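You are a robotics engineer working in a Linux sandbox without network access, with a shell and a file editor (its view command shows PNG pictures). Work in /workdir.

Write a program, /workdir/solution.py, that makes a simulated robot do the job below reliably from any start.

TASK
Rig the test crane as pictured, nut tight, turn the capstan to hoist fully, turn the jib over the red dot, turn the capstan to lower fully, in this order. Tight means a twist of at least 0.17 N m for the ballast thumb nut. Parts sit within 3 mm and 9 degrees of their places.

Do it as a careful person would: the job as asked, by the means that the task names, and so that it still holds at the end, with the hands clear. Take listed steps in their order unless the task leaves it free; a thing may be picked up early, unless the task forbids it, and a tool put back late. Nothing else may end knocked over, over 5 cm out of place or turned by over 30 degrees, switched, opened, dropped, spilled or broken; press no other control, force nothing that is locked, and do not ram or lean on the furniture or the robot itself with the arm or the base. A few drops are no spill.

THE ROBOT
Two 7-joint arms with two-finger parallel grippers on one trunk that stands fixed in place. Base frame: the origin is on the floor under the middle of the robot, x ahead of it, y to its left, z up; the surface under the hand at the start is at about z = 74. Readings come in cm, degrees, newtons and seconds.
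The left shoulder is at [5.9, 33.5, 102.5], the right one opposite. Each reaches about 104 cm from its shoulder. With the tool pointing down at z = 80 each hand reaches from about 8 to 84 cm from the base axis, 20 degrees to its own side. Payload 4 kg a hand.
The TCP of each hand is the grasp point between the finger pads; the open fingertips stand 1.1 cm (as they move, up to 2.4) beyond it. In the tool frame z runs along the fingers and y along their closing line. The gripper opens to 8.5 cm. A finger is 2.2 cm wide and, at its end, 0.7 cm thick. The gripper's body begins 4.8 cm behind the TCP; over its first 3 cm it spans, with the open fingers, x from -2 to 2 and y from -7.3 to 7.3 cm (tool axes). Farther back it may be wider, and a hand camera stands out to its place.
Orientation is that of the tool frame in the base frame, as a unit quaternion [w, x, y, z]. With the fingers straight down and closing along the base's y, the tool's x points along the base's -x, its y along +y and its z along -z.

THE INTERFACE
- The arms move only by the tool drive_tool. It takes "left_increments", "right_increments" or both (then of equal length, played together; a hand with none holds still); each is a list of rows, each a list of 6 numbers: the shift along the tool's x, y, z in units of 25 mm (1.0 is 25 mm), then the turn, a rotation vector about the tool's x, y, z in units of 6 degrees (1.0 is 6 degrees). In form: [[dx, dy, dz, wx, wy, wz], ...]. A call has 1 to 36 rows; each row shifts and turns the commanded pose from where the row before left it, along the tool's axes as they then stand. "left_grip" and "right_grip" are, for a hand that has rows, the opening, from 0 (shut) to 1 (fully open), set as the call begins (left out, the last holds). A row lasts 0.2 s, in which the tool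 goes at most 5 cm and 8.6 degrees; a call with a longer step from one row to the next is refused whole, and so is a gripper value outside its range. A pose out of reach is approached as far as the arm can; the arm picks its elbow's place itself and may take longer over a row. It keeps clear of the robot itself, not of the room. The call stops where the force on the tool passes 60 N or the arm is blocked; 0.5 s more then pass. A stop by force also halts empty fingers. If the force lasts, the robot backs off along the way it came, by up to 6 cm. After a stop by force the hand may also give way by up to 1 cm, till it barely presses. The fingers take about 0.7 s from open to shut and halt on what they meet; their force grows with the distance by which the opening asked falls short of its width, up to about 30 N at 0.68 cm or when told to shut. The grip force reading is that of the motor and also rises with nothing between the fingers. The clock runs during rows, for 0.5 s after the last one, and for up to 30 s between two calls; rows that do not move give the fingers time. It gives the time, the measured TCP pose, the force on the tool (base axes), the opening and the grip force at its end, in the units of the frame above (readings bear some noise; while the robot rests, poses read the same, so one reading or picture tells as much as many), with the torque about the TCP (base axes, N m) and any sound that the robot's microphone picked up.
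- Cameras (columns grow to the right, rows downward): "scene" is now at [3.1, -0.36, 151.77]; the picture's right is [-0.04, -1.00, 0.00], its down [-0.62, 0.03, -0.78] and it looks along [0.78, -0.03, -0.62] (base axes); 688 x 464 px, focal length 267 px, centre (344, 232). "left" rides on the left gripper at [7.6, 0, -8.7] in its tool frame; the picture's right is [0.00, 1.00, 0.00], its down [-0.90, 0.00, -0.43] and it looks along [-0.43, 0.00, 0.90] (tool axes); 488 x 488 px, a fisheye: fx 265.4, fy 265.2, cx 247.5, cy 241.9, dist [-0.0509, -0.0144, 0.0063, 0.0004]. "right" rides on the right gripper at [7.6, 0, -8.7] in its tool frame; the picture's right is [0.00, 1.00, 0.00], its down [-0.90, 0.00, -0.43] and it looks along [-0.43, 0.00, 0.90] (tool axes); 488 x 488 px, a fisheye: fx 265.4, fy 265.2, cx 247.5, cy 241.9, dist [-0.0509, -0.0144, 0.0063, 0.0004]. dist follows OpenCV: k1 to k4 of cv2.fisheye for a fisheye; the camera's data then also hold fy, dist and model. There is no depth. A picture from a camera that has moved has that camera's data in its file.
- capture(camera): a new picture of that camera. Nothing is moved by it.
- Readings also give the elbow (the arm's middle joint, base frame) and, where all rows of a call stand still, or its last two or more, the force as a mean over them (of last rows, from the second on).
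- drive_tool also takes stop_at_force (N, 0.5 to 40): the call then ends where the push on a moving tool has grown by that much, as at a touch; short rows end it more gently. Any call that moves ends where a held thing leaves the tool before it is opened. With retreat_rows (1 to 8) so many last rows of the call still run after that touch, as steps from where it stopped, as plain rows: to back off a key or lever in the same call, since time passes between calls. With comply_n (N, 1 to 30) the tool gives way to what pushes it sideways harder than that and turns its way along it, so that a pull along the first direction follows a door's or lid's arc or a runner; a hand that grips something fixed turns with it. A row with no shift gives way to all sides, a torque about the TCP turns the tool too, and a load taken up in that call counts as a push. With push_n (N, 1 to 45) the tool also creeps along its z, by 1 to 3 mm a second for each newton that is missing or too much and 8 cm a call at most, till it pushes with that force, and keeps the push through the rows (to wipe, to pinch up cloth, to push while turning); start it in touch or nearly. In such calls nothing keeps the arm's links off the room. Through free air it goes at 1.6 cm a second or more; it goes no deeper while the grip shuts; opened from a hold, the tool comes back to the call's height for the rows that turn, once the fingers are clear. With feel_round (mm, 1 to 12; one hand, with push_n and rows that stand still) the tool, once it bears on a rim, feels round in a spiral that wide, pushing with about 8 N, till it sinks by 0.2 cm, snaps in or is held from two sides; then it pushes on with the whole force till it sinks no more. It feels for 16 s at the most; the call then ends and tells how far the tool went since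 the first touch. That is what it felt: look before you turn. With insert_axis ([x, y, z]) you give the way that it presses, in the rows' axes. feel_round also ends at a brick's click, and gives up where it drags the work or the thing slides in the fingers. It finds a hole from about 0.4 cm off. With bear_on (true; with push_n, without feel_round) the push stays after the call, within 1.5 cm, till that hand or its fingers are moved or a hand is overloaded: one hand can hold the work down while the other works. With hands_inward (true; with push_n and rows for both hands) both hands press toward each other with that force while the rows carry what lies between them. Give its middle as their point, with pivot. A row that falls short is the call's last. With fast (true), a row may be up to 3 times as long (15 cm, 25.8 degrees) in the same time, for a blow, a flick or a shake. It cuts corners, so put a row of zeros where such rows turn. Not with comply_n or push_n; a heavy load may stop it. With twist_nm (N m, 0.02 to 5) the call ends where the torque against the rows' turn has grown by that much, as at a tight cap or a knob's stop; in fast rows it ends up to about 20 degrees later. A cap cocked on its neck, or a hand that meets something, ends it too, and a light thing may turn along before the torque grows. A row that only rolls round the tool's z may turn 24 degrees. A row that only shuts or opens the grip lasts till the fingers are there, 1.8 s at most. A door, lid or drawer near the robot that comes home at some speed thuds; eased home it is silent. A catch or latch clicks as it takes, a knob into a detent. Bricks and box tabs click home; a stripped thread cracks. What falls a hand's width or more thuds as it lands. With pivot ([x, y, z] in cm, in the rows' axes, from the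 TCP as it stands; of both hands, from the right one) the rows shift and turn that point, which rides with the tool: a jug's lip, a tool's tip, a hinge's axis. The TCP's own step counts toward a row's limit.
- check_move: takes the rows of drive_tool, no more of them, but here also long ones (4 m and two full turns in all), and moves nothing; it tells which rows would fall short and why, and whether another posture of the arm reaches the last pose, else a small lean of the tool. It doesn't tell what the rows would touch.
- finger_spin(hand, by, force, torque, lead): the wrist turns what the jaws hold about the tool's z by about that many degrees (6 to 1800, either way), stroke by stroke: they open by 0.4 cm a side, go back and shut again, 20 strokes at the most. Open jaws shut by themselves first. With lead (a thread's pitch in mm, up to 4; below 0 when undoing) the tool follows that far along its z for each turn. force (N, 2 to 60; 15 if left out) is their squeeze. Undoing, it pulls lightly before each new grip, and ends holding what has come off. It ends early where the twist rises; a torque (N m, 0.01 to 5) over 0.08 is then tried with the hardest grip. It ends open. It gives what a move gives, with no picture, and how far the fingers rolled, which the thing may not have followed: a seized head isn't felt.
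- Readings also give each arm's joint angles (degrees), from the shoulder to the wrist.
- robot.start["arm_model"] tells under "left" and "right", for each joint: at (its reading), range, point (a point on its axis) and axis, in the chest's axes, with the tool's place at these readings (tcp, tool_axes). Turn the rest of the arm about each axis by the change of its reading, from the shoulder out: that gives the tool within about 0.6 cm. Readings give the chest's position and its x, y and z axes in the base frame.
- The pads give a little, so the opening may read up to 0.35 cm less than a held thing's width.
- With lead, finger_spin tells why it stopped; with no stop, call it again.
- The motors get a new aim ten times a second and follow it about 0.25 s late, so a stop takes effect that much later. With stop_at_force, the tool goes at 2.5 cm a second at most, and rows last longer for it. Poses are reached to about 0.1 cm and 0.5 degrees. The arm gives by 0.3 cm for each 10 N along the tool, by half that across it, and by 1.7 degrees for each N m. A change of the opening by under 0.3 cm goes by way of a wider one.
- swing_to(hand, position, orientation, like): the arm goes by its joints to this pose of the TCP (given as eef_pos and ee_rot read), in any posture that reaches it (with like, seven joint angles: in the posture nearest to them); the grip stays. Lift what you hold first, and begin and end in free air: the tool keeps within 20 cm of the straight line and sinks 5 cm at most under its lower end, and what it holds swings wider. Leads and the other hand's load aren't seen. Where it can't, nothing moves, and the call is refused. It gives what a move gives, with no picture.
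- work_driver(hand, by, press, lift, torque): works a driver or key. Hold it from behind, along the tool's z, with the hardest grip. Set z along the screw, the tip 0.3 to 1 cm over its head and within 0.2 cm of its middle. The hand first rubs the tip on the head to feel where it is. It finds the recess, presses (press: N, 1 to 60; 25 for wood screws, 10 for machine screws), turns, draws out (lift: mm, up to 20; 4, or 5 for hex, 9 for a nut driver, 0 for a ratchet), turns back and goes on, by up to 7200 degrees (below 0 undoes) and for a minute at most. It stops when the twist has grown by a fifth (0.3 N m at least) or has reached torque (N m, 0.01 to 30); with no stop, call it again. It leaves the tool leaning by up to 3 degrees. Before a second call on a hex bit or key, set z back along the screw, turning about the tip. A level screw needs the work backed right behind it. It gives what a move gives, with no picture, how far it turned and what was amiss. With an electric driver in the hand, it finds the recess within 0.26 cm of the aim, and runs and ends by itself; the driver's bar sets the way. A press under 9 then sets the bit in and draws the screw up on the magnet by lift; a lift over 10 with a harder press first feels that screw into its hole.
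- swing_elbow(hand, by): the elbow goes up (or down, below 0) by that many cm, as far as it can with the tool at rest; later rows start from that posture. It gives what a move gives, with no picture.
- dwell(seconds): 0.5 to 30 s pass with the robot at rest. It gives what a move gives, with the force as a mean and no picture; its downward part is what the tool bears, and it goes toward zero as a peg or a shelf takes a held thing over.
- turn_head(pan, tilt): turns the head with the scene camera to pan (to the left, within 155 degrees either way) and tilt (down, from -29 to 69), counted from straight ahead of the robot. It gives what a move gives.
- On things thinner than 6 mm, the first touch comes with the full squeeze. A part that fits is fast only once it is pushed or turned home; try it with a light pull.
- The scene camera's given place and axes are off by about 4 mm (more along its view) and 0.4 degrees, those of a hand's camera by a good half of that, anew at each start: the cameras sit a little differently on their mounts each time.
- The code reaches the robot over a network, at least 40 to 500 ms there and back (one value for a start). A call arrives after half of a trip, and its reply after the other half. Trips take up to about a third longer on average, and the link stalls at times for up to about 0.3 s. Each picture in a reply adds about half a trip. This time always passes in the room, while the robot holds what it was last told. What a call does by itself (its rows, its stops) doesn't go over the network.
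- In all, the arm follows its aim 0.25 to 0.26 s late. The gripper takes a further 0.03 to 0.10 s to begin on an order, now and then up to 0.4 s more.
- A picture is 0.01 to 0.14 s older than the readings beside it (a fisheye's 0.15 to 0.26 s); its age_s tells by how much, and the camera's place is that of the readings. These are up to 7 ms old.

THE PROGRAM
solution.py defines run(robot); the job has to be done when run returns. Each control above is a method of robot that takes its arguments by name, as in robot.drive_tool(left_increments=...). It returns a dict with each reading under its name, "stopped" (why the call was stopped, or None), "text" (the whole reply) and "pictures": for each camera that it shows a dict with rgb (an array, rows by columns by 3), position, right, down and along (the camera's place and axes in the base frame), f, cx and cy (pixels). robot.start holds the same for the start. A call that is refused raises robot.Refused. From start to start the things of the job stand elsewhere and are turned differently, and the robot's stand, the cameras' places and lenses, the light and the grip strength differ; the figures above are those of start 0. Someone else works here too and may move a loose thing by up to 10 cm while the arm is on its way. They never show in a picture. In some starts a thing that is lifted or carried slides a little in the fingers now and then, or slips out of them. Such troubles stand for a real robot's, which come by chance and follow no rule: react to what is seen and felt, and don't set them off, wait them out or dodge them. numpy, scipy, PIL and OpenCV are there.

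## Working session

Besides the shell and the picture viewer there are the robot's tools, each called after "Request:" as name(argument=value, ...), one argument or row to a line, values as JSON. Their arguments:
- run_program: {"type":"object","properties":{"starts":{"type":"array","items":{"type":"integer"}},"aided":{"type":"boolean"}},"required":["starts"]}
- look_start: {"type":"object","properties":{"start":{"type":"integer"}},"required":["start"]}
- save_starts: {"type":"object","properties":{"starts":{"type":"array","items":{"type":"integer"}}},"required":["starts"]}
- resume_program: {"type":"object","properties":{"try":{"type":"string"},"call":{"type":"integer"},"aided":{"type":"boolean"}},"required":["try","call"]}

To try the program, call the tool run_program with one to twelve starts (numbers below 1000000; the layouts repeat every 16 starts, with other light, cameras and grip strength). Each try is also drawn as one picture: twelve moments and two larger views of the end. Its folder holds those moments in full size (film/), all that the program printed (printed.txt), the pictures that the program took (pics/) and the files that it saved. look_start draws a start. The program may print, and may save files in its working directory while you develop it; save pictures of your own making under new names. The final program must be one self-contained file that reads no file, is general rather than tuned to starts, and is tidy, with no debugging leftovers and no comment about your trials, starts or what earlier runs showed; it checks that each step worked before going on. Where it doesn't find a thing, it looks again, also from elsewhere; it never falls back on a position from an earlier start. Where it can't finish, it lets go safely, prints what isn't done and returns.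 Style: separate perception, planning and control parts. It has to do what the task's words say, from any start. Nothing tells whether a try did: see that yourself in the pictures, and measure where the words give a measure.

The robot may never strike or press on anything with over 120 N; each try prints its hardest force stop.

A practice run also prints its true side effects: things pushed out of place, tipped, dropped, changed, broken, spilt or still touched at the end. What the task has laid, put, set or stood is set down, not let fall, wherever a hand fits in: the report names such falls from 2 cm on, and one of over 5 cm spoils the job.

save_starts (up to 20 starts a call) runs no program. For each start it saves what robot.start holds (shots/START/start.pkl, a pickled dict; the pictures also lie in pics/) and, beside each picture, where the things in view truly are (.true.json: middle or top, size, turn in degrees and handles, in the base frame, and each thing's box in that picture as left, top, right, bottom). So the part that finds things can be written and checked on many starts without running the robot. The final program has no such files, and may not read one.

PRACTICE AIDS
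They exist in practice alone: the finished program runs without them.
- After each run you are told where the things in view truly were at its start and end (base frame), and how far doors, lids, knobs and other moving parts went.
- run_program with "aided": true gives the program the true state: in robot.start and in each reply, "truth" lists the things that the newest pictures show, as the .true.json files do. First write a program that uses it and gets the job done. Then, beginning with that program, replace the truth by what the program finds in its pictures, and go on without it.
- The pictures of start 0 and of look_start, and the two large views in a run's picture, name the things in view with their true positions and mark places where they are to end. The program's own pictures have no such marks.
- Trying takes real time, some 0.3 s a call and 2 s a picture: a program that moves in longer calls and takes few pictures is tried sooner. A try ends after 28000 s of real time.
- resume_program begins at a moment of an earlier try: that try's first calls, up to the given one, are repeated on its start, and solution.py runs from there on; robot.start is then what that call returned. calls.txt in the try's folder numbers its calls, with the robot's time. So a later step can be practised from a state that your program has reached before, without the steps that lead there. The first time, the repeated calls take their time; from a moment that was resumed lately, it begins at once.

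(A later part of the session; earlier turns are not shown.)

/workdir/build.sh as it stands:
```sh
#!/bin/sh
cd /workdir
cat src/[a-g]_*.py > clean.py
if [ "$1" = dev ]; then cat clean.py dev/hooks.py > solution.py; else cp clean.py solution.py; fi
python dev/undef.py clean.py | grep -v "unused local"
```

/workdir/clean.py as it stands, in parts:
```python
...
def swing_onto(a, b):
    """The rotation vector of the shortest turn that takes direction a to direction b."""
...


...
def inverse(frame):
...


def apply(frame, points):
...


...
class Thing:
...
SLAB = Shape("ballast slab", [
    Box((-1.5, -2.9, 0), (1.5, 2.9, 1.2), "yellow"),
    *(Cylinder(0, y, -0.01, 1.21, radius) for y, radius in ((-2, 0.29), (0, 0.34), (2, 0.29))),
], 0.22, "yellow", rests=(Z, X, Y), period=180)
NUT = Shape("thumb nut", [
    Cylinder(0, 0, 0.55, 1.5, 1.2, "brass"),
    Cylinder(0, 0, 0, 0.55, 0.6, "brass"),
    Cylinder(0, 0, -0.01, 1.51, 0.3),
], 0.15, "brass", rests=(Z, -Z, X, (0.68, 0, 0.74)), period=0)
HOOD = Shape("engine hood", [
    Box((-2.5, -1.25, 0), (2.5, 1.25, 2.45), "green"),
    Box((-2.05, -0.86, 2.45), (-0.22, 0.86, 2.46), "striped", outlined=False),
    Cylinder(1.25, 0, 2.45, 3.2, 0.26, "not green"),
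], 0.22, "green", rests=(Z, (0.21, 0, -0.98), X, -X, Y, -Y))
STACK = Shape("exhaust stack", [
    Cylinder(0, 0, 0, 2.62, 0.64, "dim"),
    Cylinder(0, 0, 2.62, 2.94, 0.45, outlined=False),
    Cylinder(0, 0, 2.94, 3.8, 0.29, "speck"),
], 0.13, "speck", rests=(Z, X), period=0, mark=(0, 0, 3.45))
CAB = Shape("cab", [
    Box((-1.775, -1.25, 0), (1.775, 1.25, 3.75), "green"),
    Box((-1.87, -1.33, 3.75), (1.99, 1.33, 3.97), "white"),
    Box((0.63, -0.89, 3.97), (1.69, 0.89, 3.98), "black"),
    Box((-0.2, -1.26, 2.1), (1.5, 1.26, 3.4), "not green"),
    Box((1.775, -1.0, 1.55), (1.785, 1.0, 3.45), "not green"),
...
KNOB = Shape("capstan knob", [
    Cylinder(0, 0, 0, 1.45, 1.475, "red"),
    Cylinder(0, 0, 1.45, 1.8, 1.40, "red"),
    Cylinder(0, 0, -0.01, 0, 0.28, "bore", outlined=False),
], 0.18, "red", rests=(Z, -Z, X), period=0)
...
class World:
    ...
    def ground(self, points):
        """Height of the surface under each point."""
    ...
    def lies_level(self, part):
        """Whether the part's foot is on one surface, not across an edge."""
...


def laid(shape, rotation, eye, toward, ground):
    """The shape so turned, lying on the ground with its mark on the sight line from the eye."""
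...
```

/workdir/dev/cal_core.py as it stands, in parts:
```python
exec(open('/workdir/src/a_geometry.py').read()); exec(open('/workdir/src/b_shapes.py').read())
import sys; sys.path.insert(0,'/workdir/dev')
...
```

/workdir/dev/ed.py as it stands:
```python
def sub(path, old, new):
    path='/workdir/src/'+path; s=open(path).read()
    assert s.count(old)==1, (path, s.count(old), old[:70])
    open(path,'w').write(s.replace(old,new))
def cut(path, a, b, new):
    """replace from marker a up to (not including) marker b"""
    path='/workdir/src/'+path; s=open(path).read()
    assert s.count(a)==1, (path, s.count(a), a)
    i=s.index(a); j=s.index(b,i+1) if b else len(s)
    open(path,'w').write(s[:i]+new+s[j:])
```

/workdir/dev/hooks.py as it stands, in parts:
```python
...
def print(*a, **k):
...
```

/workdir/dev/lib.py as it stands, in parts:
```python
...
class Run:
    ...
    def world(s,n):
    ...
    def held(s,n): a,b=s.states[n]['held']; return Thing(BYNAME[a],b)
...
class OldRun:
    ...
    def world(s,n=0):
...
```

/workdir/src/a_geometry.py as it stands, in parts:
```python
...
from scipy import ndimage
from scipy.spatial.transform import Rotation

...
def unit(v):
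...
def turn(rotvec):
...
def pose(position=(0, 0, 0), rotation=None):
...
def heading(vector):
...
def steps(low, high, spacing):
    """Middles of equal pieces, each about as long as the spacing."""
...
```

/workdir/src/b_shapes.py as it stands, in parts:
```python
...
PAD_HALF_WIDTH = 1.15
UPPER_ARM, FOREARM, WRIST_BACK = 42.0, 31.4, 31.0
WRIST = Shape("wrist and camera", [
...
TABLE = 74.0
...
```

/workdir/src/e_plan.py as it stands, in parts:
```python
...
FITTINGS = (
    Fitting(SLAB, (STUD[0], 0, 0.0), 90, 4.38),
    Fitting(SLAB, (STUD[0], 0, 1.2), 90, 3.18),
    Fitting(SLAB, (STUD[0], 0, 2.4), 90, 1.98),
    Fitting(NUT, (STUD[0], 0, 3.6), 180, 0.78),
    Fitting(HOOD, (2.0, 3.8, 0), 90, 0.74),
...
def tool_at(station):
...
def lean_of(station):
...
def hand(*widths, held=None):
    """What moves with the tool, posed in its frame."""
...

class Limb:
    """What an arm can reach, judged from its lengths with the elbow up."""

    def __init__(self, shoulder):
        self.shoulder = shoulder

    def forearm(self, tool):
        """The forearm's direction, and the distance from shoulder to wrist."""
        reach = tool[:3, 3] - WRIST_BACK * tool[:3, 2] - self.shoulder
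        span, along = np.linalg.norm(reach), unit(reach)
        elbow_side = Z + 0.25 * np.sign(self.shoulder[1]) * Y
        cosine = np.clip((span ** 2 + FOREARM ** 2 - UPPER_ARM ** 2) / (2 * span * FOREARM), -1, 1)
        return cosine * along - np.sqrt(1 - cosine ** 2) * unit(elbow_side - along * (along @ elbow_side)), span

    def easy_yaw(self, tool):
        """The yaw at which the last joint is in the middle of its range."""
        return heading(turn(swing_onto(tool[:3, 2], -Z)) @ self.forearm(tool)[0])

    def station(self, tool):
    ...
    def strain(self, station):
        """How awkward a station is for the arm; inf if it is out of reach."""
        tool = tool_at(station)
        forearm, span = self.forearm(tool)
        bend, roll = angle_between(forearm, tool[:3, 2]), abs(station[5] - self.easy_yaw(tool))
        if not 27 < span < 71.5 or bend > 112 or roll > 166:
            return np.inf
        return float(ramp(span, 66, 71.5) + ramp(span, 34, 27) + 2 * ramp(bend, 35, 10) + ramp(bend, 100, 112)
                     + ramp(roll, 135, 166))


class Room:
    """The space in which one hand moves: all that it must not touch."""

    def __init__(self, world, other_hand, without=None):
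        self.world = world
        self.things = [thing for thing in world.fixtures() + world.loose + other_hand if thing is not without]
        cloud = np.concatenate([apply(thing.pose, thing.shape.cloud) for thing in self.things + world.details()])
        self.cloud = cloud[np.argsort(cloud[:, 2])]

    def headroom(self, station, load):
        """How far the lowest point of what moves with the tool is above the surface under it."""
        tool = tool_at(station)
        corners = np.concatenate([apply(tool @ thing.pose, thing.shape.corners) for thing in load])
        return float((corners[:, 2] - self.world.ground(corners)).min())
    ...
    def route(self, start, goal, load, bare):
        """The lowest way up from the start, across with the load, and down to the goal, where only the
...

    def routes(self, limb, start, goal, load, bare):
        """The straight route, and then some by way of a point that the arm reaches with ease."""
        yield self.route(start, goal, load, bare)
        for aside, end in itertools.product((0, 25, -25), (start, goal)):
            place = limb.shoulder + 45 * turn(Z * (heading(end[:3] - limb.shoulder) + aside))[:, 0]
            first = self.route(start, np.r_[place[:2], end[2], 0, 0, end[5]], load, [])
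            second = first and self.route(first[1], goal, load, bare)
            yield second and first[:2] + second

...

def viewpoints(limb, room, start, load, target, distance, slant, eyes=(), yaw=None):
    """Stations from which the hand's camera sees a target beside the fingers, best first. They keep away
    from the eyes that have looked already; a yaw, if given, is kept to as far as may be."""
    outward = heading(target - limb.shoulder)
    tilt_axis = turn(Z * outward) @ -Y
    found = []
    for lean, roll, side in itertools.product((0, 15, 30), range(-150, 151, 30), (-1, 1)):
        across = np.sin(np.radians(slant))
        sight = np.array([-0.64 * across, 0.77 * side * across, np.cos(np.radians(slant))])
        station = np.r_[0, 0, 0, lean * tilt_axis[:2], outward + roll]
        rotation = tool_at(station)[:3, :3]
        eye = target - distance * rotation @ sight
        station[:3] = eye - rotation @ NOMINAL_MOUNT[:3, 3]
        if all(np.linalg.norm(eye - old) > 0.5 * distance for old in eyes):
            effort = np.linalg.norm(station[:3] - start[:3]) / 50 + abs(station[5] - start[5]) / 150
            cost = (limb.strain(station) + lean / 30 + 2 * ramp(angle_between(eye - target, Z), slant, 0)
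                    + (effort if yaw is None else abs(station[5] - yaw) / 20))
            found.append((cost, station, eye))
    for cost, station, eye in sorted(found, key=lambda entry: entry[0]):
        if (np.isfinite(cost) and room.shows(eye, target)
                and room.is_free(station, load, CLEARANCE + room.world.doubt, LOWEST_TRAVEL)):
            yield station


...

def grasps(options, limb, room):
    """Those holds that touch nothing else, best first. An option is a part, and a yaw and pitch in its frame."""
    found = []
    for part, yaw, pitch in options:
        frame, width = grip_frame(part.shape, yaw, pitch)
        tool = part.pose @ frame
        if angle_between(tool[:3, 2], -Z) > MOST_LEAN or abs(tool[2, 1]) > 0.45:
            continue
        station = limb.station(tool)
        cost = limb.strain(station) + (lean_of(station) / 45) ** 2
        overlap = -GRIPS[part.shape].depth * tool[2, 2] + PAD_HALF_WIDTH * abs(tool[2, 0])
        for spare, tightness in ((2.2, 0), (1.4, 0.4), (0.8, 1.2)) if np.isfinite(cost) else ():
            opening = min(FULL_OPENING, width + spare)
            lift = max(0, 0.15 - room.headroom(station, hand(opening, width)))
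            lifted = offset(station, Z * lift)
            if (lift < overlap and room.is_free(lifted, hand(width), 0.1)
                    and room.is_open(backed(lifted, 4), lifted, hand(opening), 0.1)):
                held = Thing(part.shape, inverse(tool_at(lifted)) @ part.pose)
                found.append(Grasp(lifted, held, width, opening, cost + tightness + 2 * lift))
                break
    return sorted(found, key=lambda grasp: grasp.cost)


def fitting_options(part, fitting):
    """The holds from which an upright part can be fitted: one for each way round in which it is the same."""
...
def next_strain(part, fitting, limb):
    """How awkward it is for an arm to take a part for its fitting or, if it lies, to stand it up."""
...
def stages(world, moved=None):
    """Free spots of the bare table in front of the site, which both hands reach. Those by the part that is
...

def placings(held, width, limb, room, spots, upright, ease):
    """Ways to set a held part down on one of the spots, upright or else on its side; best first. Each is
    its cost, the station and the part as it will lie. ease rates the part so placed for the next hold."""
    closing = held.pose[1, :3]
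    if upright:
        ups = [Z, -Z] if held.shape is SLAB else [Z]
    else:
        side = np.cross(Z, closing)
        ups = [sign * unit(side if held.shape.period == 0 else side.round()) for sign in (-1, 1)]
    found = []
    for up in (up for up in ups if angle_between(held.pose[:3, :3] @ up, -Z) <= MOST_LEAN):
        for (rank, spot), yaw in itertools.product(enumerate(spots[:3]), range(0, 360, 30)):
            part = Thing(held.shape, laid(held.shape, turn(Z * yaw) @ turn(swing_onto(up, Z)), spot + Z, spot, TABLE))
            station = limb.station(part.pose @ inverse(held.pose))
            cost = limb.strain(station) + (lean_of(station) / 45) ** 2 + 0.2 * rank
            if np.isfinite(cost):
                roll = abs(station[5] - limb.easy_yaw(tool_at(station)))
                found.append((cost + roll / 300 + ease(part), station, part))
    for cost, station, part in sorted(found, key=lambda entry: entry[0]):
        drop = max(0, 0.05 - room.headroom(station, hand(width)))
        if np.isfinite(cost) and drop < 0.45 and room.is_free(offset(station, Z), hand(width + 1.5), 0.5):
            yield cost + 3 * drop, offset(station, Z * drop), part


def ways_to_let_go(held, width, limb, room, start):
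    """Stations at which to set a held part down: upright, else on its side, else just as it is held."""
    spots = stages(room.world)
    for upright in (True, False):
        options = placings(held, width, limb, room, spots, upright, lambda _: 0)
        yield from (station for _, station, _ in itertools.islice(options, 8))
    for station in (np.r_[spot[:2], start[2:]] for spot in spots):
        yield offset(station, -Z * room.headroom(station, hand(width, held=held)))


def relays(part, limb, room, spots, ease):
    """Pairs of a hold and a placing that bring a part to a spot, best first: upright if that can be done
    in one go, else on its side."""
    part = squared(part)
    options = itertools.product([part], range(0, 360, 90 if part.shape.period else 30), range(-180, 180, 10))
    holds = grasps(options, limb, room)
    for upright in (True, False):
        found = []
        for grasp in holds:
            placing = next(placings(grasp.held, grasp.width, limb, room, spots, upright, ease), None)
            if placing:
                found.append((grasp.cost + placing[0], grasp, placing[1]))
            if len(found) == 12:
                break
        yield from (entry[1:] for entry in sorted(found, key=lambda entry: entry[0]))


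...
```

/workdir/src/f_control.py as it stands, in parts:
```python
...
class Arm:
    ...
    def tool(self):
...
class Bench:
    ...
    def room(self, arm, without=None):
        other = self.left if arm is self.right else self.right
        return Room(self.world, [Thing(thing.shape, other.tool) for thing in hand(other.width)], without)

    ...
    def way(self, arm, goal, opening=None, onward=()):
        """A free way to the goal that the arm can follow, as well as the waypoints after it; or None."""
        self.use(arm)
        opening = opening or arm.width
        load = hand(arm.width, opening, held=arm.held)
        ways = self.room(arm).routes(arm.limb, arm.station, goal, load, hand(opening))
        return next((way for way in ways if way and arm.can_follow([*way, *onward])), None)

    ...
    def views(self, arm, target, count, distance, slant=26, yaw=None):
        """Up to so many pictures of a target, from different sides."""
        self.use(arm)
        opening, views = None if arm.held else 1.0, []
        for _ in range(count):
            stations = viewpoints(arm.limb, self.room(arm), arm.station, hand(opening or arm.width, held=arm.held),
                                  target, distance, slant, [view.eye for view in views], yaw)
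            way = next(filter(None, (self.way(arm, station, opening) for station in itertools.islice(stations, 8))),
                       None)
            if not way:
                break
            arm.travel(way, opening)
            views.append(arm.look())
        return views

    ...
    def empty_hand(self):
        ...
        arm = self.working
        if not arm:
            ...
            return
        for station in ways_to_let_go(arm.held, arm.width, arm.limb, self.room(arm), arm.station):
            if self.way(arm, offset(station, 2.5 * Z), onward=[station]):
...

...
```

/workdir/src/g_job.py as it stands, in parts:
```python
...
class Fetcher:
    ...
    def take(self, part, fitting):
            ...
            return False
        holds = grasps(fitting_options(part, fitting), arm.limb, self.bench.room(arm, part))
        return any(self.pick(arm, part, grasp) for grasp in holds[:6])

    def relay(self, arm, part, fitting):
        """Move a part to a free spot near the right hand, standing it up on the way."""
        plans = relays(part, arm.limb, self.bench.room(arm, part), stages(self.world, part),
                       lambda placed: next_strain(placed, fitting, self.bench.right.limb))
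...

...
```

```bash
cd /workdir && ls -la dev | head -70 && cat dev/mock.py | head -120
```

```text
total 10764
drwxr-xr-x 2 agent agent     4096 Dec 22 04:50 .
drwxr-xr-x 8 agent agent     4096 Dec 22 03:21 ..
-rw-r--r-- 1 agent agent 10725607 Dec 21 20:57 V.pkl
-rw-r--r-- 1 agent agent     3707 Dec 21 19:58 arm0.py
-rw-r--r-- 1 agent agent     2367 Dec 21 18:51 base.py
-rw-r--r-- 1 agent agent     5306 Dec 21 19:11 cal_core.py
-rw-r--r-- 1 agent agent     1624 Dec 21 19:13 cal_crane.py
-rw-r--r-- 1 agent agent     2596 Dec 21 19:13 cal_parts.py
-rw-r--r-- 1 agent agent     1606 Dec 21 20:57 cal_site.py
-rw-r--r-- 1 agent agent     2411 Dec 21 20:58 colstat.py
-rw-r--r-- 1 agent agent     1907 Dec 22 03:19 drop.py
-rw-r--r-- 1 agent agent      564 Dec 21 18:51 e1.py
-rw-r--r-- 1 agent agent     1256 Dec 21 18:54 e2.py
-rw-r--r-- 1 agent agent     1935 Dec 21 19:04 e3.py
-rw-r--r-- 1 agent agent     3577 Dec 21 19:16 e4.py
-rw-r--r-- 1 agent agent      935 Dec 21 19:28 e5.py
-rw-r--r-- 1 agent agent      335 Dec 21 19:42 e6.py
-rw-r--r-- 1 agent agent     4193 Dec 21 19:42 e6lib.py
-rw-r--r-- 1 agent agent     2812 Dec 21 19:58 e7.py
-rw-r--r-- 1 agent agent      462 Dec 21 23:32 ed.py
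-rw-r--r-- 1 agent agent     1209 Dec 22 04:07 flip.py
-rw-r--r-- 1 agent agent     3303 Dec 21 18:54 geo.py
-rw-r--r-- 1 agent agent     5460 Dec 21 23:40 hooks.py
-rwxr-xr-x 1 agent agent      183 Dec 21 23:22 lg.sh
-rw-r--r-- 1 agent agent     4868 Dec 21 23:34 lib.py
-rw-r--r-- 1 agent agent     6146 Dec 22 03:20 mock.py
-rw-r--r-- 1 agent agent      639 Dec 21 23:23 replay.py
-rw-r--r-- 1 agent agent      391 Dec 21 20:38 show.py
-rw-r--r-- 1 agent agent   103514 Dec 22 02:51 solution_014.py
-rw-r--r-- 1 agent agent      533 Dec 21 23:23 statehook.py
-rw-r--r-- 1 agent agent     1007 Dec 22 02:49 stats.py
-rw-r--r-- 1 agent agent     6992 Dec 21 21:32 store.pkl
-rw-r--r-- 1 agent agent     1726 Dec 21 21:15 t_cal.py
-rw-r--r-- 1 agent agent      763 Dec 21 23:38 t_held.py
-rw-r--r-- 1 agent agent     2085 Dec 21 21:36 t_scan.py
-rw-r--r-- 1 agent agent      829 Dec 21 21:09 t_scene.py
-rw-r--r-- 1 agent agent     1488 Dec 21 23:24 t_tip.py
-rw-r--r-- 1 agent agent     1263 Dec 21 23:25 t_tip2.py
-rw-r--r-- 1 agent agent     1963 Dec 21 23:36 t_tip3.py
-rw-r--r-- 1 agent agent      633 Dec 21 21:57 t_world.py
-rw-r--r-- 1 agent agent     1851 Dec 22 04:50 tmp.py
-rw-r--r-- 1 agent agent     1226 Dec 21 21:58 undef.py
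"""kinematic mock: truth-based perception, crude contacts; tests flow and planners"""
import sys,os,pickle,json,time
os.makedirs('/tmp/mock%s'%sys.argv[1],exist_ok=True); os.chdir('/tmp/mock%s'%sys.argv[1])
exec(compile(open('/workdir/solution.py').read(),'solution.py','exec'))
NAMES={'ballast slab':SLAB,'ballast thumb nut':NUT,'engine hood':HOOD,'exhaust stack':STACK,'crane cab':CAB,'capstan knob':KNOB}
import glob
def layout(n):
    T={}
    for f in glob.glob('/workdir/shots/%d/pics/*.true.json'%n):
        for t in json.load(open(f))['things']: T[t['name'],tuple(t['centre'])]=t
    return list(T.values())
class Mock:
    replay=1
    class Refused(Exception): pass
    def __init__(s,n):
        s.start=pickle.load(open('/workdir/shots/%d/start.pkl'%n,'rb')); s.R=dict(s.start); L=layout(n)
        piv=[t for t in L if t['name']=='jib'][0]['pivot']; s.crane=pose(piv,turn(Z*-90))
        s.w=World(Thing(CRANE,s.crane),Thing(DOT,s.crane@pose((-7.4,12.85,-5.38))),Thing(BOARD,pose((piv[0]+3.5,piv[1]+32,74))),Thing(LEAFLET,pose((piv[0]+31,piv[1]+16,74))))
        s.parts=[]
        for t in L:
            if t['name'] in NAMES:
                sh=NAMES[t['name']]; R=turn(Z*t['yaw'])
                if t['tilt']>45: R=R@turn(Y*90)
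                elif t['tilt']>0:
                    loc=apply(inverse(s.w.board.pose),t['centre']); k=int(abs(loc[1])-10.5>abs(loc[0])-12.5); out=s.w.board.pose[:3,k]*np.sign(loc[k])
                    R=turn(np.cross(Z,out)*t['tilt'])@R
                s.parts.append(Thing(sh,pose(np.array(t['centre'])-R@sh.middle,R)))
        s.T={h:pose(s.R[h+'_eef_pos'],Rotation.from_quat(np.roll(s.R[h+'_ee_rot'],-1)).as_matrix()) for h in('left','right')}
        s.held={}; s.cap=0; s.yaw={}
    def reply(s,stopped=None,text=''):
        b=_S['bench']
        for h,T in s.T.items():
            s.R[h+'_eef_pos']=T[:3,3]; s.R[h+'_ee_rot']=np.roll(Rotation.from_matrix(T[:3,:3]).as_quat(),1); s.R[h+'_contact_force']=[0,0,0]
            arm=getattr(b,h); e=arm.limb.easy_yaw(T); j=list(s.R[h+'_joint angles']); j[6]=arm.roll_sense*(station_of(T,e+arm.roll_sense*j[6])[5]-e)
            if abs(j[6])>175: _log('J7 OVER',h,j[6]); s.over=getattr(s,'over',0)+1
            s.R[h+'_joint angles']=j
        return {**s.R,'stopped':stopped,'text':text,'pictures':{c:None for c in('scene','left','right')}}
    def check_move(s,**k):
        rows=list(k.values())[0]; assert len(rows)<=36,len(rows)
        h=list(k)[0].split('_')[0]; T=s.T[h]; limb=getattr(_S['bench'],h).limb
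        for r in rows:
            r=np.array(r); T=T@pose(r[:3]*2.5,turn(r[3:]*6))
            if limb.forearm(T)[1]>72.8: return s.reply(text='short')
        return s.reply(text='every row is in reach')
    def swing_to(s,hand,position,orientation,like):
        s.T[hand]=pose(position,Rotation.from_quat(np.roll(orientation,-1)).as_matrix()); s.R[hand+'_joint angles']=list(like); return s.reply()
    def turn_head(s,**k): return s.reply()
    def dwell(s,**k): return s.reply()
    def capture(s,**k): return s.reply()
    def finger_spin(s,**k): return s.reply(text='torque asked for')
    def drive_tool(s,**k):
        h='left' if 'left_increments' in k else 'right'; rows=k[h+'_increments']; assert 1<=len(rows)<=36
        text=''
        if h+'_grip' in k:
            w=k[h+'_grip']*8.5; p=min(s.parts,key=lambda p:np.linalg.norm(p.middle-s.T[h][:3,3])); H=inverse(s.T[h])@p.pose
            pw=np.ptp(apply(H,p.shape.corners)[:,1])
            if w<pw-.05 and np.linalg.norm(p.middle-s.T[h][:3,3])<3: s.held[h]=(p,H); w=pw
            else: s.held.pop(h,0)
            s.R[h+'_gripper_width']=w
        for r in rows:
            r=np.array(r); assert np.linalg.norm(r[:3])*2.5<=5 and np.linalg.norm(r[3:])*6<=8.6,r
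            s.R['clock']+=.2
            N=s.T[h]@pose(r[:3]*2.5,turn(r[3:]*6))
            if h in s.held:
                p,H=s.held[h]; q=Thing(p.shape,N@H); loc=apply(inverse(s.crane),q.pose[:3,3]); dz=N[2,3]-s.T[h][2,3]
                f=FITTINGS[min(7,len(s.w.fitted))]; on=level_distance(loc,f.home)<.3
                if 'twist_nm' in k:
                    c=s.cap+r[5]*6
                    if not 0<=c<=300: return s.reply('twist')
                    s.cap=c
                if 'stop_at_force' in k:
                    if dz<-1e-3 and (q.corners[:,2].min()<74-.05 or on and loc[2]<f.home[2]+(0 if f.shape is SLAB else .6)-.05): return s.reply('touch')
                    if dz>1e-3 and on and f.shape is NUT: return s.reply('touch')
                    if k['stop_at_force']==15:
                        o=s.crane; s.crane=nudged(s.crane,np.r_[0,0,0,0,0,-r[5]*6])
                        for u in s.parts: u.pose=s.crane@inverse(o)@u.pose
                if 'push_n' in k and on and f.shape is not NUT: N=shifted(N,Z*(f.home[2]-loc[2])); text='heard: snap'
                p.pose=N@H
            s.T[h]=N; s.reply()
        s.R['clock']+=.6
        return s.reply(text=text)
class V:
    def __init__(s,p,carrier,mount,width=None): s.carrier,s.mount,s.in_front=carrier,mount,[]
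    eye=property(lambda s:(s.carrier@s.mount.frame)[:3,3])
View=V
Body.look=lambda s,a,b:None
find_world=lambda v:M.w
def refind(t,*a): return Match(Thing(t.shape,M.crane) if t.shape.name=='crane' else t,1,1,1,1)
adjust=lambda things,*a,**k:things
judge=lambda t,*a:Match(t,1,1,1,1)
def find_stack(views,c,span,world): return next((t for t in scan_colours(views[0],c,span,world,0,True) if t.shape is STACK),None)
def scan_colours(view,c,span,world,wanted,stack=False): return [Thing(p.shape,p.pose) for p in M.parts if (stack or p.shape is not STACK) and np.abs(p.middle-c)[:2].max()<span and p.middle[2]<79 and all(level_distance(p.middle,q.middle)>1.5 for q in world.loose)]
def recognise(sh,views,spot,*a):
    p=min(M.parts,key=lambda p:np.linalg.norm(p.middle-spot)); return Match(Thing(p.shape,p.pose),1,1,1,1)
fit_held=lambda held,*a:Match(held,1,1,1,1)
fit_on_peg=lambda part,l,v,w:Match(w.on_crane(part),1,1,1,1)
hook_height=lambda v,w:HOOK_LOWERED+M.cap/300*7.85
M=Mock(int(sys.argv[1])); _print(len(M.parts),'parts')
if len(sys.argv)>2: exec(sys.argv[2])
run(M)
_print('over',getattr(M,'over',0))
```

```bash
cd /workdir && cp -r src /tmp/src_before_forearm && cat > /tmp/x.py <<'E'
from ed import *
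sub('a_geometry.py','from scipy.spatial.transform import Rotation','from scipy.spatial import cKDTree\nfrom scipy.spatial.transform import Rotation')
sub('b_shapes.py','UPPER_ARM, FOREARM, WRIST_BACK = 42.0, 31.4, 31.0','UPPER_ARM, FOREARM, FOREARM_RADIUS, WRIST_BACK = 42.0, 31.4, 5.5, 31.0')
f='e_plan.py'
sub(f,'''class Limb:
''','''def wrist_of(tool):
    return tool[:3, 3] - WRIST_BACK * tool[:3, 2]


class Limb:
''')
sub(f,'reach = tool[:3, 3] - WRIST_BACK * tool[:3, 2] - self.shoulder','reach = wrist_of(tool) - self.shoulder')
sub(f,'''    def easy_yaw(self, tool):''','''    def sweep(self, tool):
        """Points along the forearm, wherever the elbow may have drifted to."""
        wrist, forearm = wrist_of(tool), self.forearm(tool)[0]
        outward = np.sign(self.shoulder[1]) * unit(self.shoulder - wrist)
        fan = np.array([turn(outward * swivel) @ forearm for swivel in range(-50, 71, 15)])
        return np.concatenate([wrist - along * fan for along in steps(2, FOREARM + 2, 4)])

    def easy_yaw(self, tool):''')
sub(f,'''    """The space in which one hand moves: all that it must not touch."""

    def __init__(self, world, other_hand, without=None):
        self.world = world
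''','''    """The space in which one arm moves: all that it must not touch."""

    def __init__(self, world, limb, other_hand, without=None):
        self.world, self.limb = world, limb
''')
sub(f,'''        self.cloud = cloud[np.argsort(cloud[:, 2])]
''','''        self.cloud = cloud[np.argsort(cloud[:, 2])]
        self.tall = cKDTree(cloud[:][(cloud[:, 2] > TABLE + 12) & (cloud[:, 2] < TABLE + 28)])
'''.replace('cloud[:][','cloud['))
sub(f,'''        tool = tool_at(station)
        for thing in load:
            frame = tool @ thing.pose
''','''        tool = tool_at(station)
        if wrist_of(tool)[2] < TABLE + 33 and self.tall.query(self.limb.sweep(tool))[0].min() < FOREARM_RADIUS + margin:
            return False
        for thing in load:
            frame = tool @ thing.pose
''')
sub(f,'def routes(self, limb, start, goal, load, bare):','def routes(self, start, goal, load, bare):')
sub(f,'''        yield self.route(start, goal, load, bare)
''','''        yield self.route(start, goal, load, bare)
        shoulder = self.limb.shoulder
''')
sub(f,'place = limb.shoulder + 45 * turn(Z * (heading(end[:3] - limb.shoulder) + aside))[:, 0]','place = shoulder + 45 * turn(Z * (heading(end[:3] - shoulder) + aside))[:, 0]')
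sub(f,'def viewpoints(limb, room, start,','def viewpoints(room, start,')
sub(f,'outward = heading(target - limb.shoulder)','outward = heading(target - room.limb.shoulder)')
sub(f,'cost = (limb.strain(station) + lean / 30','cost = (room.limb.strain(station) + lean / 30')
sub(f,'def grasps(options, limb, room):','def grasps(options, room):')
sub(f,'''        station = limb.station(tool)
        cost = limb.strain(station) + (lean_of(station) / 45) ** 2
''','''        station = room.limb.station(tool)
        cost = room.limb.strain(station) + (lean_of(station) / 45) ** 2
''')
sub(f,'def placings(held, width, limb, room, spots, upright, ease):','def placings(held, width, room, spots, upright, ease):')
sub(f,'    closing = held.pose[1, :3]\n','    limb, closing = room.limb, held.pose[1, :3]\n')
sub(f,'def ways_to_let_go(held, width, limb, room, start):','def ways_to_let_go(held, width, room, start):')
sub(f,'placings(held, width, limb, room, spots, upright, lambda _: 0)','placings(held, width, room, spots, upright, lambda _: 0)')
sub(f,'def relays(part, limb, room, spots, ease):','def relays(part, room, spots, ease):')
sub(f,'holds = grasps(options, limb, room)','holds = grasps(options, room)')
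sub(f,'placings(grasp.held, grasp.width, limb, room,','placings(grasp.held, grasp.width, room,')
f='f_control.py'
sub(f,'return Room(self.world, [Thing','return Room(self.world, arm.limb, [Thing')
sub(f,'.routes(arm.limb, arm.station,','.routes(arm.station,')
sub(f,'''viewpoints(arm.limb, self.room(arm), arm.station, hand(opening or arm.width, held=arm.held),
''','''viewpoints(self.room(arm), arm.station, hand(opening or arm.width, held=arm.held),
''')
sub(f,'ways_to_let_go(arm.held, arm.width, arm.limb, self.room(arm)','ways_to_let_go(arm.held, arm.width, self.room(arm)')
f='g_job.py'
sub(f,'grasps(fitting_options(part, fitting), arm.limb, self.bench','grasps(fitting_options(part, fitting), self.bench')
sub(f,'relays(part, arm.limb, self.bench','relays(part, self.bench')
E
PYTHONPATH=dev python3 /tmp/x.py && ./build.sh dev && grep -n "cKDTree\|Room(" src/*.py && cat dev/flip.py && cat src/c_vision.py
```

```text
unused globals ['run']
long lines []
src/a_geometry.py:8:from scipy.spatial import cKDTree
src/e_plan.py:161:        self.tall = cKDTree(cloud[(cloud[:, 2] > TABLE + 12) & (cloud[:, 2] < TABLE + 28)])
src/f_control.py:207:        return Room(self.world, arm.limb, [Thing(thing.shape, other.tool) for thing in hand(other.width)], without)

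# ---- overturning experiment ----
FITTINGS = (FITTINGS[7], *FITTINGS[4:7], FITTINGS[3], *FITTINGS[:3])
_flips = {KNOB: 2, NUT: 2, STACK: 1, HOOD: 2, CAB: 2, SLAB: 0}
_old_examine = examine
def examine(part, views, world):
    seen = _old_examine(part, views, world)
    if seen and _flips[seen.shape]:
        _flips[seen.shape] -= 1
        z = seen.pose[:3, 2]
        axis = seen.pose[:3, 0] if seen.tilt < 45 else Z
        print("FLIP", seen.shape.name, round(seen.tilt))
        return seen.moved(np.r_[0, 0, 0, 180 * axis])
    if seen: print("SEEN", _thing(seen))
    return seen
def job(bench):
    yield "finding the crane"
    bench.persist(lambda _: find_fixtures(bench), 2)
    bench.persist(lambda _: calibrate(bench), 3)
    fetcher = Fetcher(bench)
    bench.persist(lambda _: fetcher.search(lambda: not fetcher.missing(), 26), 3)
    fitter = Fitter(bench, fetcher)
    for fitting in FITTINGS[:4]:
        yield f"fitting the {fitting.shape.name}"
        try: bench.persist(functools.partial(fitter.fit, fitting), 1)
        except (Setback, LookupError) as e:
            print("GAVE UP", e); bench.empty_hand()
    yield "nut"
    bench.persist(lambda _: fetcher.fetch(FITTINGS[4]), 5)


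# =============================================================================
# Perception: pictures, and the fitting of shapes to them.
# =============================================================================

MAP_SPACING = 0.2
FAINTEST_SPOT = 0.05


def ramp(value, zero, one):
    return np.clip((value - zero) / (one - zero), 0, 1)


def colour_evidence(rgb):
    """For each colour of the shapes, how much each pixel speaks for it (above 0) or against it."""
    image = cv2.GaussianBlur(rgb.astype(np.float32), (0, 0), 0.6) + 2
    red, green, blue = image.transpose(2, 0, 1)
    light = image.mean(2)
    hue, warmth = (green - blue) / np.maximum(red - blue, 1), (red - blue) / red
    pallor = image.min(2) / image.max(2)
    around = cv2.medianBlur(light.clip(0, 255).astype(np.uint8), 41) + np.float32(2)
    filled = cv2.morphologyEx(light, cv2.MORPH_CLOSE, cv2.getStructuringElement(cv2.MORPH_ELLIPSE, (17, 17)))
    contrast = cv2.GaussianBlur(np.abs(light - cv2.GaussianBlur(light, (0, 0), 1.5)), (0, 0), 1.5) / light
    yellow = ramp(hue + warmth, 1.13, 1.27) * ramp(warmth, 0.12, 0.2) * ramp(hue, 0.4, 0.5) * ramp(hue, 1.25, 1.1)
    greenness = ramp((green - np.maximum(red, blue)) / (green + 6), 0.03, 0.13)
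    blueness = (blue - red) / (blue + 10)
    cast = np.median(blueness[(pallor > 0.6) & (light > 20) & (light < 240)])
    least = image.min(2)
    whiter = least / (cv2.medianBlur(least.clip(0, 255).astype(np.uint8), 101) + np.float32(2))
    bright = ramp(pallor, 0.6, 0.75) * ramp(whiter, 1.15, 1.45) * ramp(light, 100, 140)
    paper = cv2.dilate(ramp(pallor, 0.6, 0.7) * ramp(light, 110, 150), np.ones((3, 3)))
    return {
        "yellow": 2 * yellow - 1,
        "brass": 2 * np.maximum(yellow, 0.7 * ramp(light, 215, 240)) - 1,
        "red": 2 * ramp(hue, 0.35, 0.2) * ramp((red - green) / (red + 10), 0.25, 0.4) - 1,
        "green": 2 * greenness - 1,
        "not green": 1.5 - 2.5 * greenness,
        "blue": 2 * ramp(blueness - cast, 0.22, 0.33) - 1,
        "white": ramp(pallor, 0.55, 0.7) * ramp(light / around, 0.9, 1.3) * 1.5 - 0.5 - greenness,
        "roof": 2 * cv2.morphologyEx(bright, cv2.MORPH_OPEN, np.ones((5, 5))) - 1,
        "black": 2 * ramp(light / around, 0.88, 0.6) * ramp(pallor, 0.3, 0.5) - 1,
        "speck": 3 * ramp(light / filled, 0.8, 0.55) * ramp(pallor, 0.35, 0.55) - 1,
        "bore": 24 * ramp(light / filled, 0.8, 0.55) - 12,
        "dim": ramp(light / around, 1.0, 0.8) - 0.5 - greenness - yellow,
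        "striped": 3.5 * ramp(contrast, 0.01, 0.06) - 0.3,
        "print": 1.5 * paper * cv2.dilate(ramp(contrast, 0.03, 0.08), np.ones((15, 15))) - 0.5,
    }


def edge_evidence(image):
    """The edge through each pixel, as a vector at twice the angle of its normal and at most 1 long."""
    soft = cv2.GaussianBlur(image, (0, 0), 0.7)
    dx, dy = cv2.Sobel(soft, -1, 1, 0, scale=1 / 8), cv2.Sobel(soft, -1, 0, 1, scale=1 / 8)
    energy = (dx * dx + dy * dy).sum(2)
    return np.stack([(dx * dx - dy * dy).sum(2), 2 * (dx * dy).sum(2)]) / (energy + 0.03 ** 2)


def spot_evidence(image):
    """How much each pixel is the middle of a small dark spot; a dark line doesn't count."""
    def at_scale(blur):
        light = cv2.GaussianBlur(np.log(image.mean(2) + 0.06), (0, 0), blur)
        xx, yy, xy = (cv2.Sobel(light, -1, *order, scale=0.3 * blur ** 2) for order in ((2, 0), (0, 2), (1, 1)))
        return (xx + yy) / 2 - np.hypot((xx - yy) / 2, xy)

    return (at_scale(2.0) + at_scale(3.2)) / 2


def lookup(image, pixels, blend=cv2.INTER_LINEAR):
    pixels = np.asarray(pixels, np.float32)
    return cv2.remap(image, pixels[..., 0], pixels[..., 1], blend, borderMode=cv2.BORDER_REPLICATE)


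@dataclass
class Mount:
    """Where a camera sits on what carries it."""
    frame: np.ndarray


class View:
    """A picture and the pose of the camera's carrier; width is the opening of the fingers in it."""

    def __init__(self, picture, carrier, mount, width=None):
        self.carrier, self.mount = carrier, mount
        self.focal = np.array([picture["f"], picture.get("fy", picture["f"])])
        self.centre = np.array([picture["cx"], picture["cy"]])
        self.fisheye = picture["dist"] if picture.get("model") == "fisheye" else None
        self.image = picture["rgb"].astype(np.float32) / 255
        self.colours = colour_evidence(picture["rgb"])
        self.edges, self.spots = edge_evidence(self.image), spot_evidence(self.image)
        self.in_front = [] if width is None else [Thing(gripper(round(width, 1)), carrier)]

    @property
    def frame(self):
        return self.carrier @ self.mount.frame

    @property
    def eye(self):
        return self.frame[:3, 3]

    def project(self, points):
        frame = self.frame
        x, y, z = np.moveaxis((points - frame[:3, 3]) @ frame[:3, :3], -1, 0)
        if self.fisheye is None:
            scale = 1 / np.maximum(z, 1e-3)
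        else:
            radial = np.sqrt(x * x + y * y) + 1e-9
            angle = np.minimum(np.arctan2(radial, z), 1.3)
            scale = angle * np.polyval([*self.fisheye[::-1], 1], angle * angle) / radial
        return self.centre + self.focal * np.stack([x * scale, y * scale], -1)

    def linearise(self, points):
        """The points' pixels, and how these move for each cm along the base's axes."""
        pixels = self.project(points + 0.01 * np.eye(4, 3)[:, None])
        return pixels[3], 100 * (pixels[:3] - pixels[3]).transpose(1, 0, 2)

    def sees(self, points, things=()):
        """Which of the points lie in the picture, hidden neither by the hand nor by the things."""
        pixels = self.project(points)
        seen = ((pixels > 4) & (pixels < np.array(self.image.shape[1::-1]) - 5)).all(-1)
        if self.fisheye is not None:
            seen &= np.linalg.norm(pixels - self.centre, axis=-1) < 0.95 * self.focal[0]
        offsets = points - self.eye
        offsets = offsets - 0.08 * unit(offsets)
        for thing in [*self.in_front, *things]:
            if seen.any():
                seen[seen] = thing.blocks(self.eye, offsets[seen]) > 1
        return seen

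    def eyes(self, poses):
        return np.einsum("kji,kj->ki", poses[:, :3, :3], self.eye - poses[:, :3, 3])

    def outline(self, shape, poses, others):
        """The edge points that show of a shape in each of the poses: which pose, the point, its pixel,
        how that moves, the edge's normal in the picture and whether it is a rim."""
        which, edge, rim = shape.outline(self.eyes(poses))
        points, tangents = np.einsum("nij,nkj->kni", poses[which, :3, :3], shape.edges[edge, :2])
        points = points + poses[which, :3, 3]
        seen = self.sees(points, others)
        pixels, moves = self.linearise(points[seen])
        along = unit(np.einsum("ni,nij->nj", tangents[seen], moves))
        return which[seen], points[seen], pixels, moves, along[:, ::-1] * (-1, 1), rim[seen]

    def find_edges(self, pixels, normals, reach):
        """How far along its normal the best edge lies from each pixel, and how strong it is."""
        offsets = np.arange(-reach - 1, reach + 1.01, 0.5)
        lines = pixels[:, None] + offsets[:, None] * normals[:, None]
        beside = normals[:, None, ::-1] * (-1, 1)
        profiles = np.mean([lookup(self.image, lines + k * beside, cv2.INTER_CUBIC) for k in (-1, 0, 1)], 0)
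        slope = 2 * np.linalg.norm(ndimage.gaussian_filter1d(profiles, 1.0, 1, order=1, mode="nearest"), axis=-1)
        before, here, after = slope[:, :-2], slope[:, 1:-1], slope[:, 2:]
        merit = ((here >= before) & (here > after)) * here * np.exp(-(offsets[1:-1] / reach) ** 2)
        best = np.arange(len(pixels)), merit.argmax(1)
        fraction = (before - after)[best] / np.minimum((before - 2 * here + after)[best], -1e-9) / 2
        return offsets[1:-1][best[1]] + fraction.clip(-1, 1) / 2, here[best] * (merit[best] > 0)


def gather(image, pixels, moves, offsets):
    """The image's values at each pixel (rows) once its point is shifted by each offset (columns)."""
    columns, rows = (np.float32(pixels[:, axis, None]) + np.float32(moves[:, :, axis]) @ np.float32(offsets.T)
                     for axis in (0, 1))
    pieces = [cv2.remap(image, columns[i:i + 30000], rows[i:i + 30000], cv2.INTER_LINEAR)
              for i in range(0, len(rows), 30000)]
    return np.concatenate(pieces) if pieces else rows


def rate(shape, poses, view, others, offsets):
    """The evidence for a shape in each of the poses (rows), shifted by each of the offsets (columns).
    Also, for the first of them, what was found and what was sought of its colour, rim and area."""
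    def total(which, weights, values):
        return np.float32((which == np.arange(len(poses))[:, None]) * weights) @ values

    which, patch, areas = shape.faces(view.eyes(poses))
    points = np.einsum("nij,nj->ni", poses[which, :3, :3], shape.patches[patch, 0]) + poses[which, :3, 3]
    seen = view.sees(points, others)
    scores, tally = np.zeros((len(poses), len(offsets))), np.zeros((3, 2))
    tally[2] = areas[seen].sum(), areas.sum()
    for colour in set(shape.colours[patch[seen]]) - {""}:
        mine = seen & (shape.colours[patch] == colour)
        found = total(which[mine], areas[mine], gather(view.colours[colour], *view.linearise(points[mine]), offsets))
        scores += found
        if colour in shape.cues:
            tally[0] += (found[0, 0] + areas[mine].sum()) / 2, areas[mine].sum()
    which, _, pixels, moves, normals, rim = view.outline(shape, poses, others)
    doubled = normals[:, 0] ** 2 - normals[:, 1] ** 2, 2 * normals.prod(1)
    edges = sum(gather(image, pixels, moves, offsets) * np.float32(part[:, None])
                for image, part in zip(view.edges, doubled))
    tally[1] = edges[rim, 0].sum(), rim.sum()
    weight = 0.3 * shape.radius * shape.spacing
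    return scores + total(which, weight, edges - np.float32(0.1 + 0.3 * rim[:, None])), tally


@dataclass
class Match:
    """How well pictures bear out a thing: a score, and the shares found of its colour, rim and area."""
    thing: Thing
    score: float
    colour: float
    rim: float
    shown: float


def judge(thing, views, others):
    scores, tallies = zip(*(rate(thing.shape, thing.pose[None], view, others, np.zeros((1, 3))) for view in views))
    found, sought = np.sum(tallies, 0).T
    return Match(thing, float(np.sum(scores)), *(found / (sought + 1e-6)))


def slack(shift, height, tilt, yaw):
    """How far a pose may be off, as standard deviations along and about the base's axes."""
    return np.array([shift, shift, height, tilt, tilt, yaw], float)


def adjust(things, slacks, views, others, reaches, mount=None, axes=np.eye(3)):
    """Shift and turn the things, and the mount if one is given, till their outlines lie on the edges
    in the views. reaches says how far off edges are looked for in each round (pixels)."""
    count = len(things) + (mount is not None)
    spread = np.concatenate([*slacks, *([slack(0.3, 0.3, 0.5, 0.5)] if mount else [])])
    gone, six_axes = np.zeros(6 * count), np.kron(np.eye(2), axes)
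    for reach in reaches:
        slopes, gaps, weights = [np.zeros((0, 6 * count))], [np.zeros(0)], [np.zeros(0)]
        for view, (index, thing) in itertools.product(views, enumerate(things)):
            rest = [*others, *things[:index], *things[index + 1:]]
            _, points, pixels, moves, normals, rim = view.outline(thing.shape, thing.pose[None], rest)
            if not len(points):
                continue
            gap, strength = view.find_edges(pixels, normals, reach)
            pull = np.einsum("nij,nj->ni", moves, normals)
            slope = np.zeros((len(points), count, 6))
            slope[:, index] = np.c_[pull, np.radians(np.cross(points - thing.middle, pull))] @ six_axes
            if mount is not None:
                slope[:, -1] = -np.c_[pull, np.radians(np.cross(points - view.eye, pull))] \
                    @ np.kron(np.eye(2), view.carrier[:3, :3])
            slopes.append(slope.reshape(len(points), -1))
            gaps.append(gap)
            weights.append(ramp(strength, 0.006, 0.04) * np.where(rim, 1.0, 0.4))
        slope, gap, weight = map(np.concatenate, (slopes, gaps, weights))
        change = np.zeros(6 * count)
        for _ in range(8):
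            trust = weight / (1 + ((gap - slope @ change) / (reach / 5)) ** 2)
            change = np.linalg.solve(slope.T @ (slope * trust[:, None]) + np.diag(spread ** -2),
                                     slope.T @ (trust * gap) - gone / spread ** 2)
        gone += change
        things = [thing.moved(six_axes @ part) for thing, part in zip(things, change.reshape(-1, 6))]
        if mount is not None:
            mount.frame = nudged(mount.frame, change[-6:])
    return things


def grid(span, spacing):
    """Level offsets that cover a square."""
    ticks = np.arange(-round(span / spacing), round(span / spacing) + 1) * spacing
    return np.stack(np.meshgrid(ticks, ticks, 0.0, indexing="ij"), -1).reshape(-1, 3)


def slide(shape, poses, view, others, span):
    """Each of the poses shifted level, within a span, to where the view bears it out best; and the scores."""
    poses = np.array(poses)
    for spacing in (max(span / 5, shape.spacing), shape.spacing / 2):
        offsets = grid(span, spacing)
        scores, _ = rate(shape, poses, view, others, offsets)
        poses[:, :3, 3] += offsets[scores.argmax(1)]
        span = 0.6 * spacing
    return poses, scores.max(1)


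def unexplained(view, points, known):
    """Which of the points show in the view with no known thing in front of them or behind them."""
    free = view.sees(points)
    for thing in known:
        free[free] = np.isinf(thing.blocks(view.eye, points[free] - view.eye))
    return free


def level_map(view, image, centre, span, height):
    """A square of points on a level at that height, and the image's values at them."""
    points = grid(span, MAP_SPACING) + (centre[0], centre[1], height)
    side = round(np.sqrt(len(points)))
    return points, lookup(image, view.project(points).reshape(side, side, 2))


def blobs(view, colour, centre, span, height, known):
    """Middles and areas of the unexplained patches of a colour, as they fall on a level; largest first."""
    points, values = level_map(view, view.colours[colour], centre, span + 5, height)
    marked = values > 0
    marked[marked] = unexplained(view, points[marked.ravel()], known)
    marked = ndimage.binary_opening(marked, np.ones((2, 2)))
    labels = (ndimage.label(ndimage.binary_dilation(marked, np.ones((3, 3))))[0] * marked).ravel()
    counts = np.bincount(labels)
    sums = np.stack([np.bincount(labels, column) for column in points.T], -1)
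    found = [(sums[i] / counts[i], counts[i] * MAP_SPACING ** 2) for i in np.argsort(-counts) if i and counts[i]]
    return [(spot, area) for spot, area in found if np.abs(spot[:2] - centre[:2]).max() < span]


def is_witness(view, point, first):
    """Whether a view is near enough to a point, and far enough round from the first, to tell how far off it is."""
    return np.linalg.norm(view.eye - point) < 42 and angle_between(view.eye - point, first.eye - point) > 12


def specks(views, centre, span, known):
    """Where the unexplained dark spots of the first view are in space, by the other views that show them
    too; the clearest first."""
    first, heights = views[0], TABLE + np.arange(0.3, 5.4, 0.15)
    points, values = level_map(first, first.spots, centre, span, TABLE + 2.5)
    peaks = (values == cv2.dilate(values, np.ones((7, 7)))) & (values > FAINTEST_SPOT)
    points = points[peaks.ravel()][np.argsort(-values[peaks])]
    found = []
    for point in points[unexplained(first, points, known)][:20]:
        line = first.eye + np.outer((heights - first.eye[2]) / (point[2] - first.eye[2]), point - first.eye)
        support, witnesses = np.zeros(len(line)), np.zeros(len(line))
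        for view in views[1:]:
            if is_witness(view, point, first):
                seen = view.sees(line, known)
                support += seen * lookup(view.spots, view.project(line)[None])[0].clip(0, 4 * FAINTEST_SPOT)
                witnesses += seen
        support /= witnesses + 0.3
        if support.max() > FAINTEST_SPOT:
            found.append((support.max(), line[support.argmax()]))
    return [point for _, point in sorted(found, key=lambda pair: -pair[0])]
```

```bash
cd /workdir && export OMP_NUM_THREADS=1 OPENBLAS_NUM_THREADS=1 && cat > /tmp/x.py <<'E'
from ed import *
sub('e_plan.py','cKDTree(cloud[(cloud[:, 2] > TABLE + 12) & (cloud[:, 2] < TABLE + 28)])','cKDTree(cloud[cloud[:, 2] > TABLE + 12])')
E
PYTHONPATH=dev python3 /tmp/x.py && ./build.sh dev && cat > dev/t_relay.py <<'E'
from lib import *
import sys
rng=np.random.default_rng(int(sys.argv[1]))
limbs=[Limb(np.array([5.9,-33.5,102.5])),Limb(np.array([5.9,33.5,102.5]))]
runs=[Run(n) for n in ('014_start106','017_start9','014_start99')]
worlds=[r.world(max(k for k in r.states if r.states[k]['fitted']==0)) for r in runs]
res=[]
t0=time.time()
while time.time()-t0<float(sys.argv[2]):
    w=worlds[rng.integers(3)]; w.loose=[]
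    sh=[SLAB,NUT,HOOD,STACK,CAB,KNOB][rng.integers(6)]
    p=apply(w.site.pose,(rng.uniform(-50,10),rng.uniform(-24,16),0)); g=w.ground(np.r_[p[:2],75])[0]
    up=sh.rests[rng.integers(len(sh.rests))]
    part=Thing(sh,laid(sh,turn(Z*rng.uniform(0,360))@turn(swing_onto(up,Z)),p+Z*10,p,g))
    loc=apply(inverse(w.site.pose),p)
    if not w.lies_level(part) or (abs(loc[0]+2)<12 and abs(loc[1])<9): continue
    w.loose=[part]; out=[]
    for R in (5.5,-9):
        FOREARM_RADIUS=R; ok=None
        for k,l in enumerate(limbs):
            room=Room(w,l,[],part); f=[f for f in FITTINGS if f.shape is sh][0]
            t=time.time()
            plan=next(relays(part,room,stages(w,part),lambda q:next_strain(q,f,limbs[0])),None)
            if plan: ok=(k,round(plan[0].cost,1),round(lean_of(plan[0].station)),round(lean_of(plan[1])),round(time.time()-t,1)); break
        out.append(ok)
    print(sh.name,np.round(loc[:2]),'tilt %.0f'%part.tilt,out,'' if bool(out[0])==bool(out[1]) else '<<<<',flush=True)
E
(python3 dev/t_relay.py 1 400 > /tmp/r1.txt 2>&1 &  python3 dev/t_relay.py 2 400 > /tmp/r2.txt 2>&1; wait); cat /tmp/r1.txt /tmp/r2.txt | wc -l; grep -h "None" /tmp/r1.txt /tmp/r2.txt; tail -5 /tmp/r1.txt
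```

```text
unused globals ['run']
long lines []
188
exhaust stack [-40.   1.] tilt 90 [None, None] 
cab [-37.  -4.] tilt 90 [(0, 2.1, 50, 40, 0.9), (0, 2.1, 50, 40, 0.8)] 
exhaust stack [-3. 16.] tilt 0 [(0, 0.2, 20, 20, 1.5), (0, 0.2, 20, 20, 1.6)] 
thumb nut [-28. -19.] tilt 90 [(0, 0.7, 30, 60, 0.8), (0, 0.7, 30, 60, 0.7)] 
cab [ 3. 15.] tilt 0 [(0, 0.3, 10, 10, 0.7), (0, 0.3, 10, 10, 1.0)] 
ballast slab [-24.   8.] tilt 0 [(0, 0.6, 10, 10, 3.4), (0, 0.6, 10, 10, 3.4)] 
```

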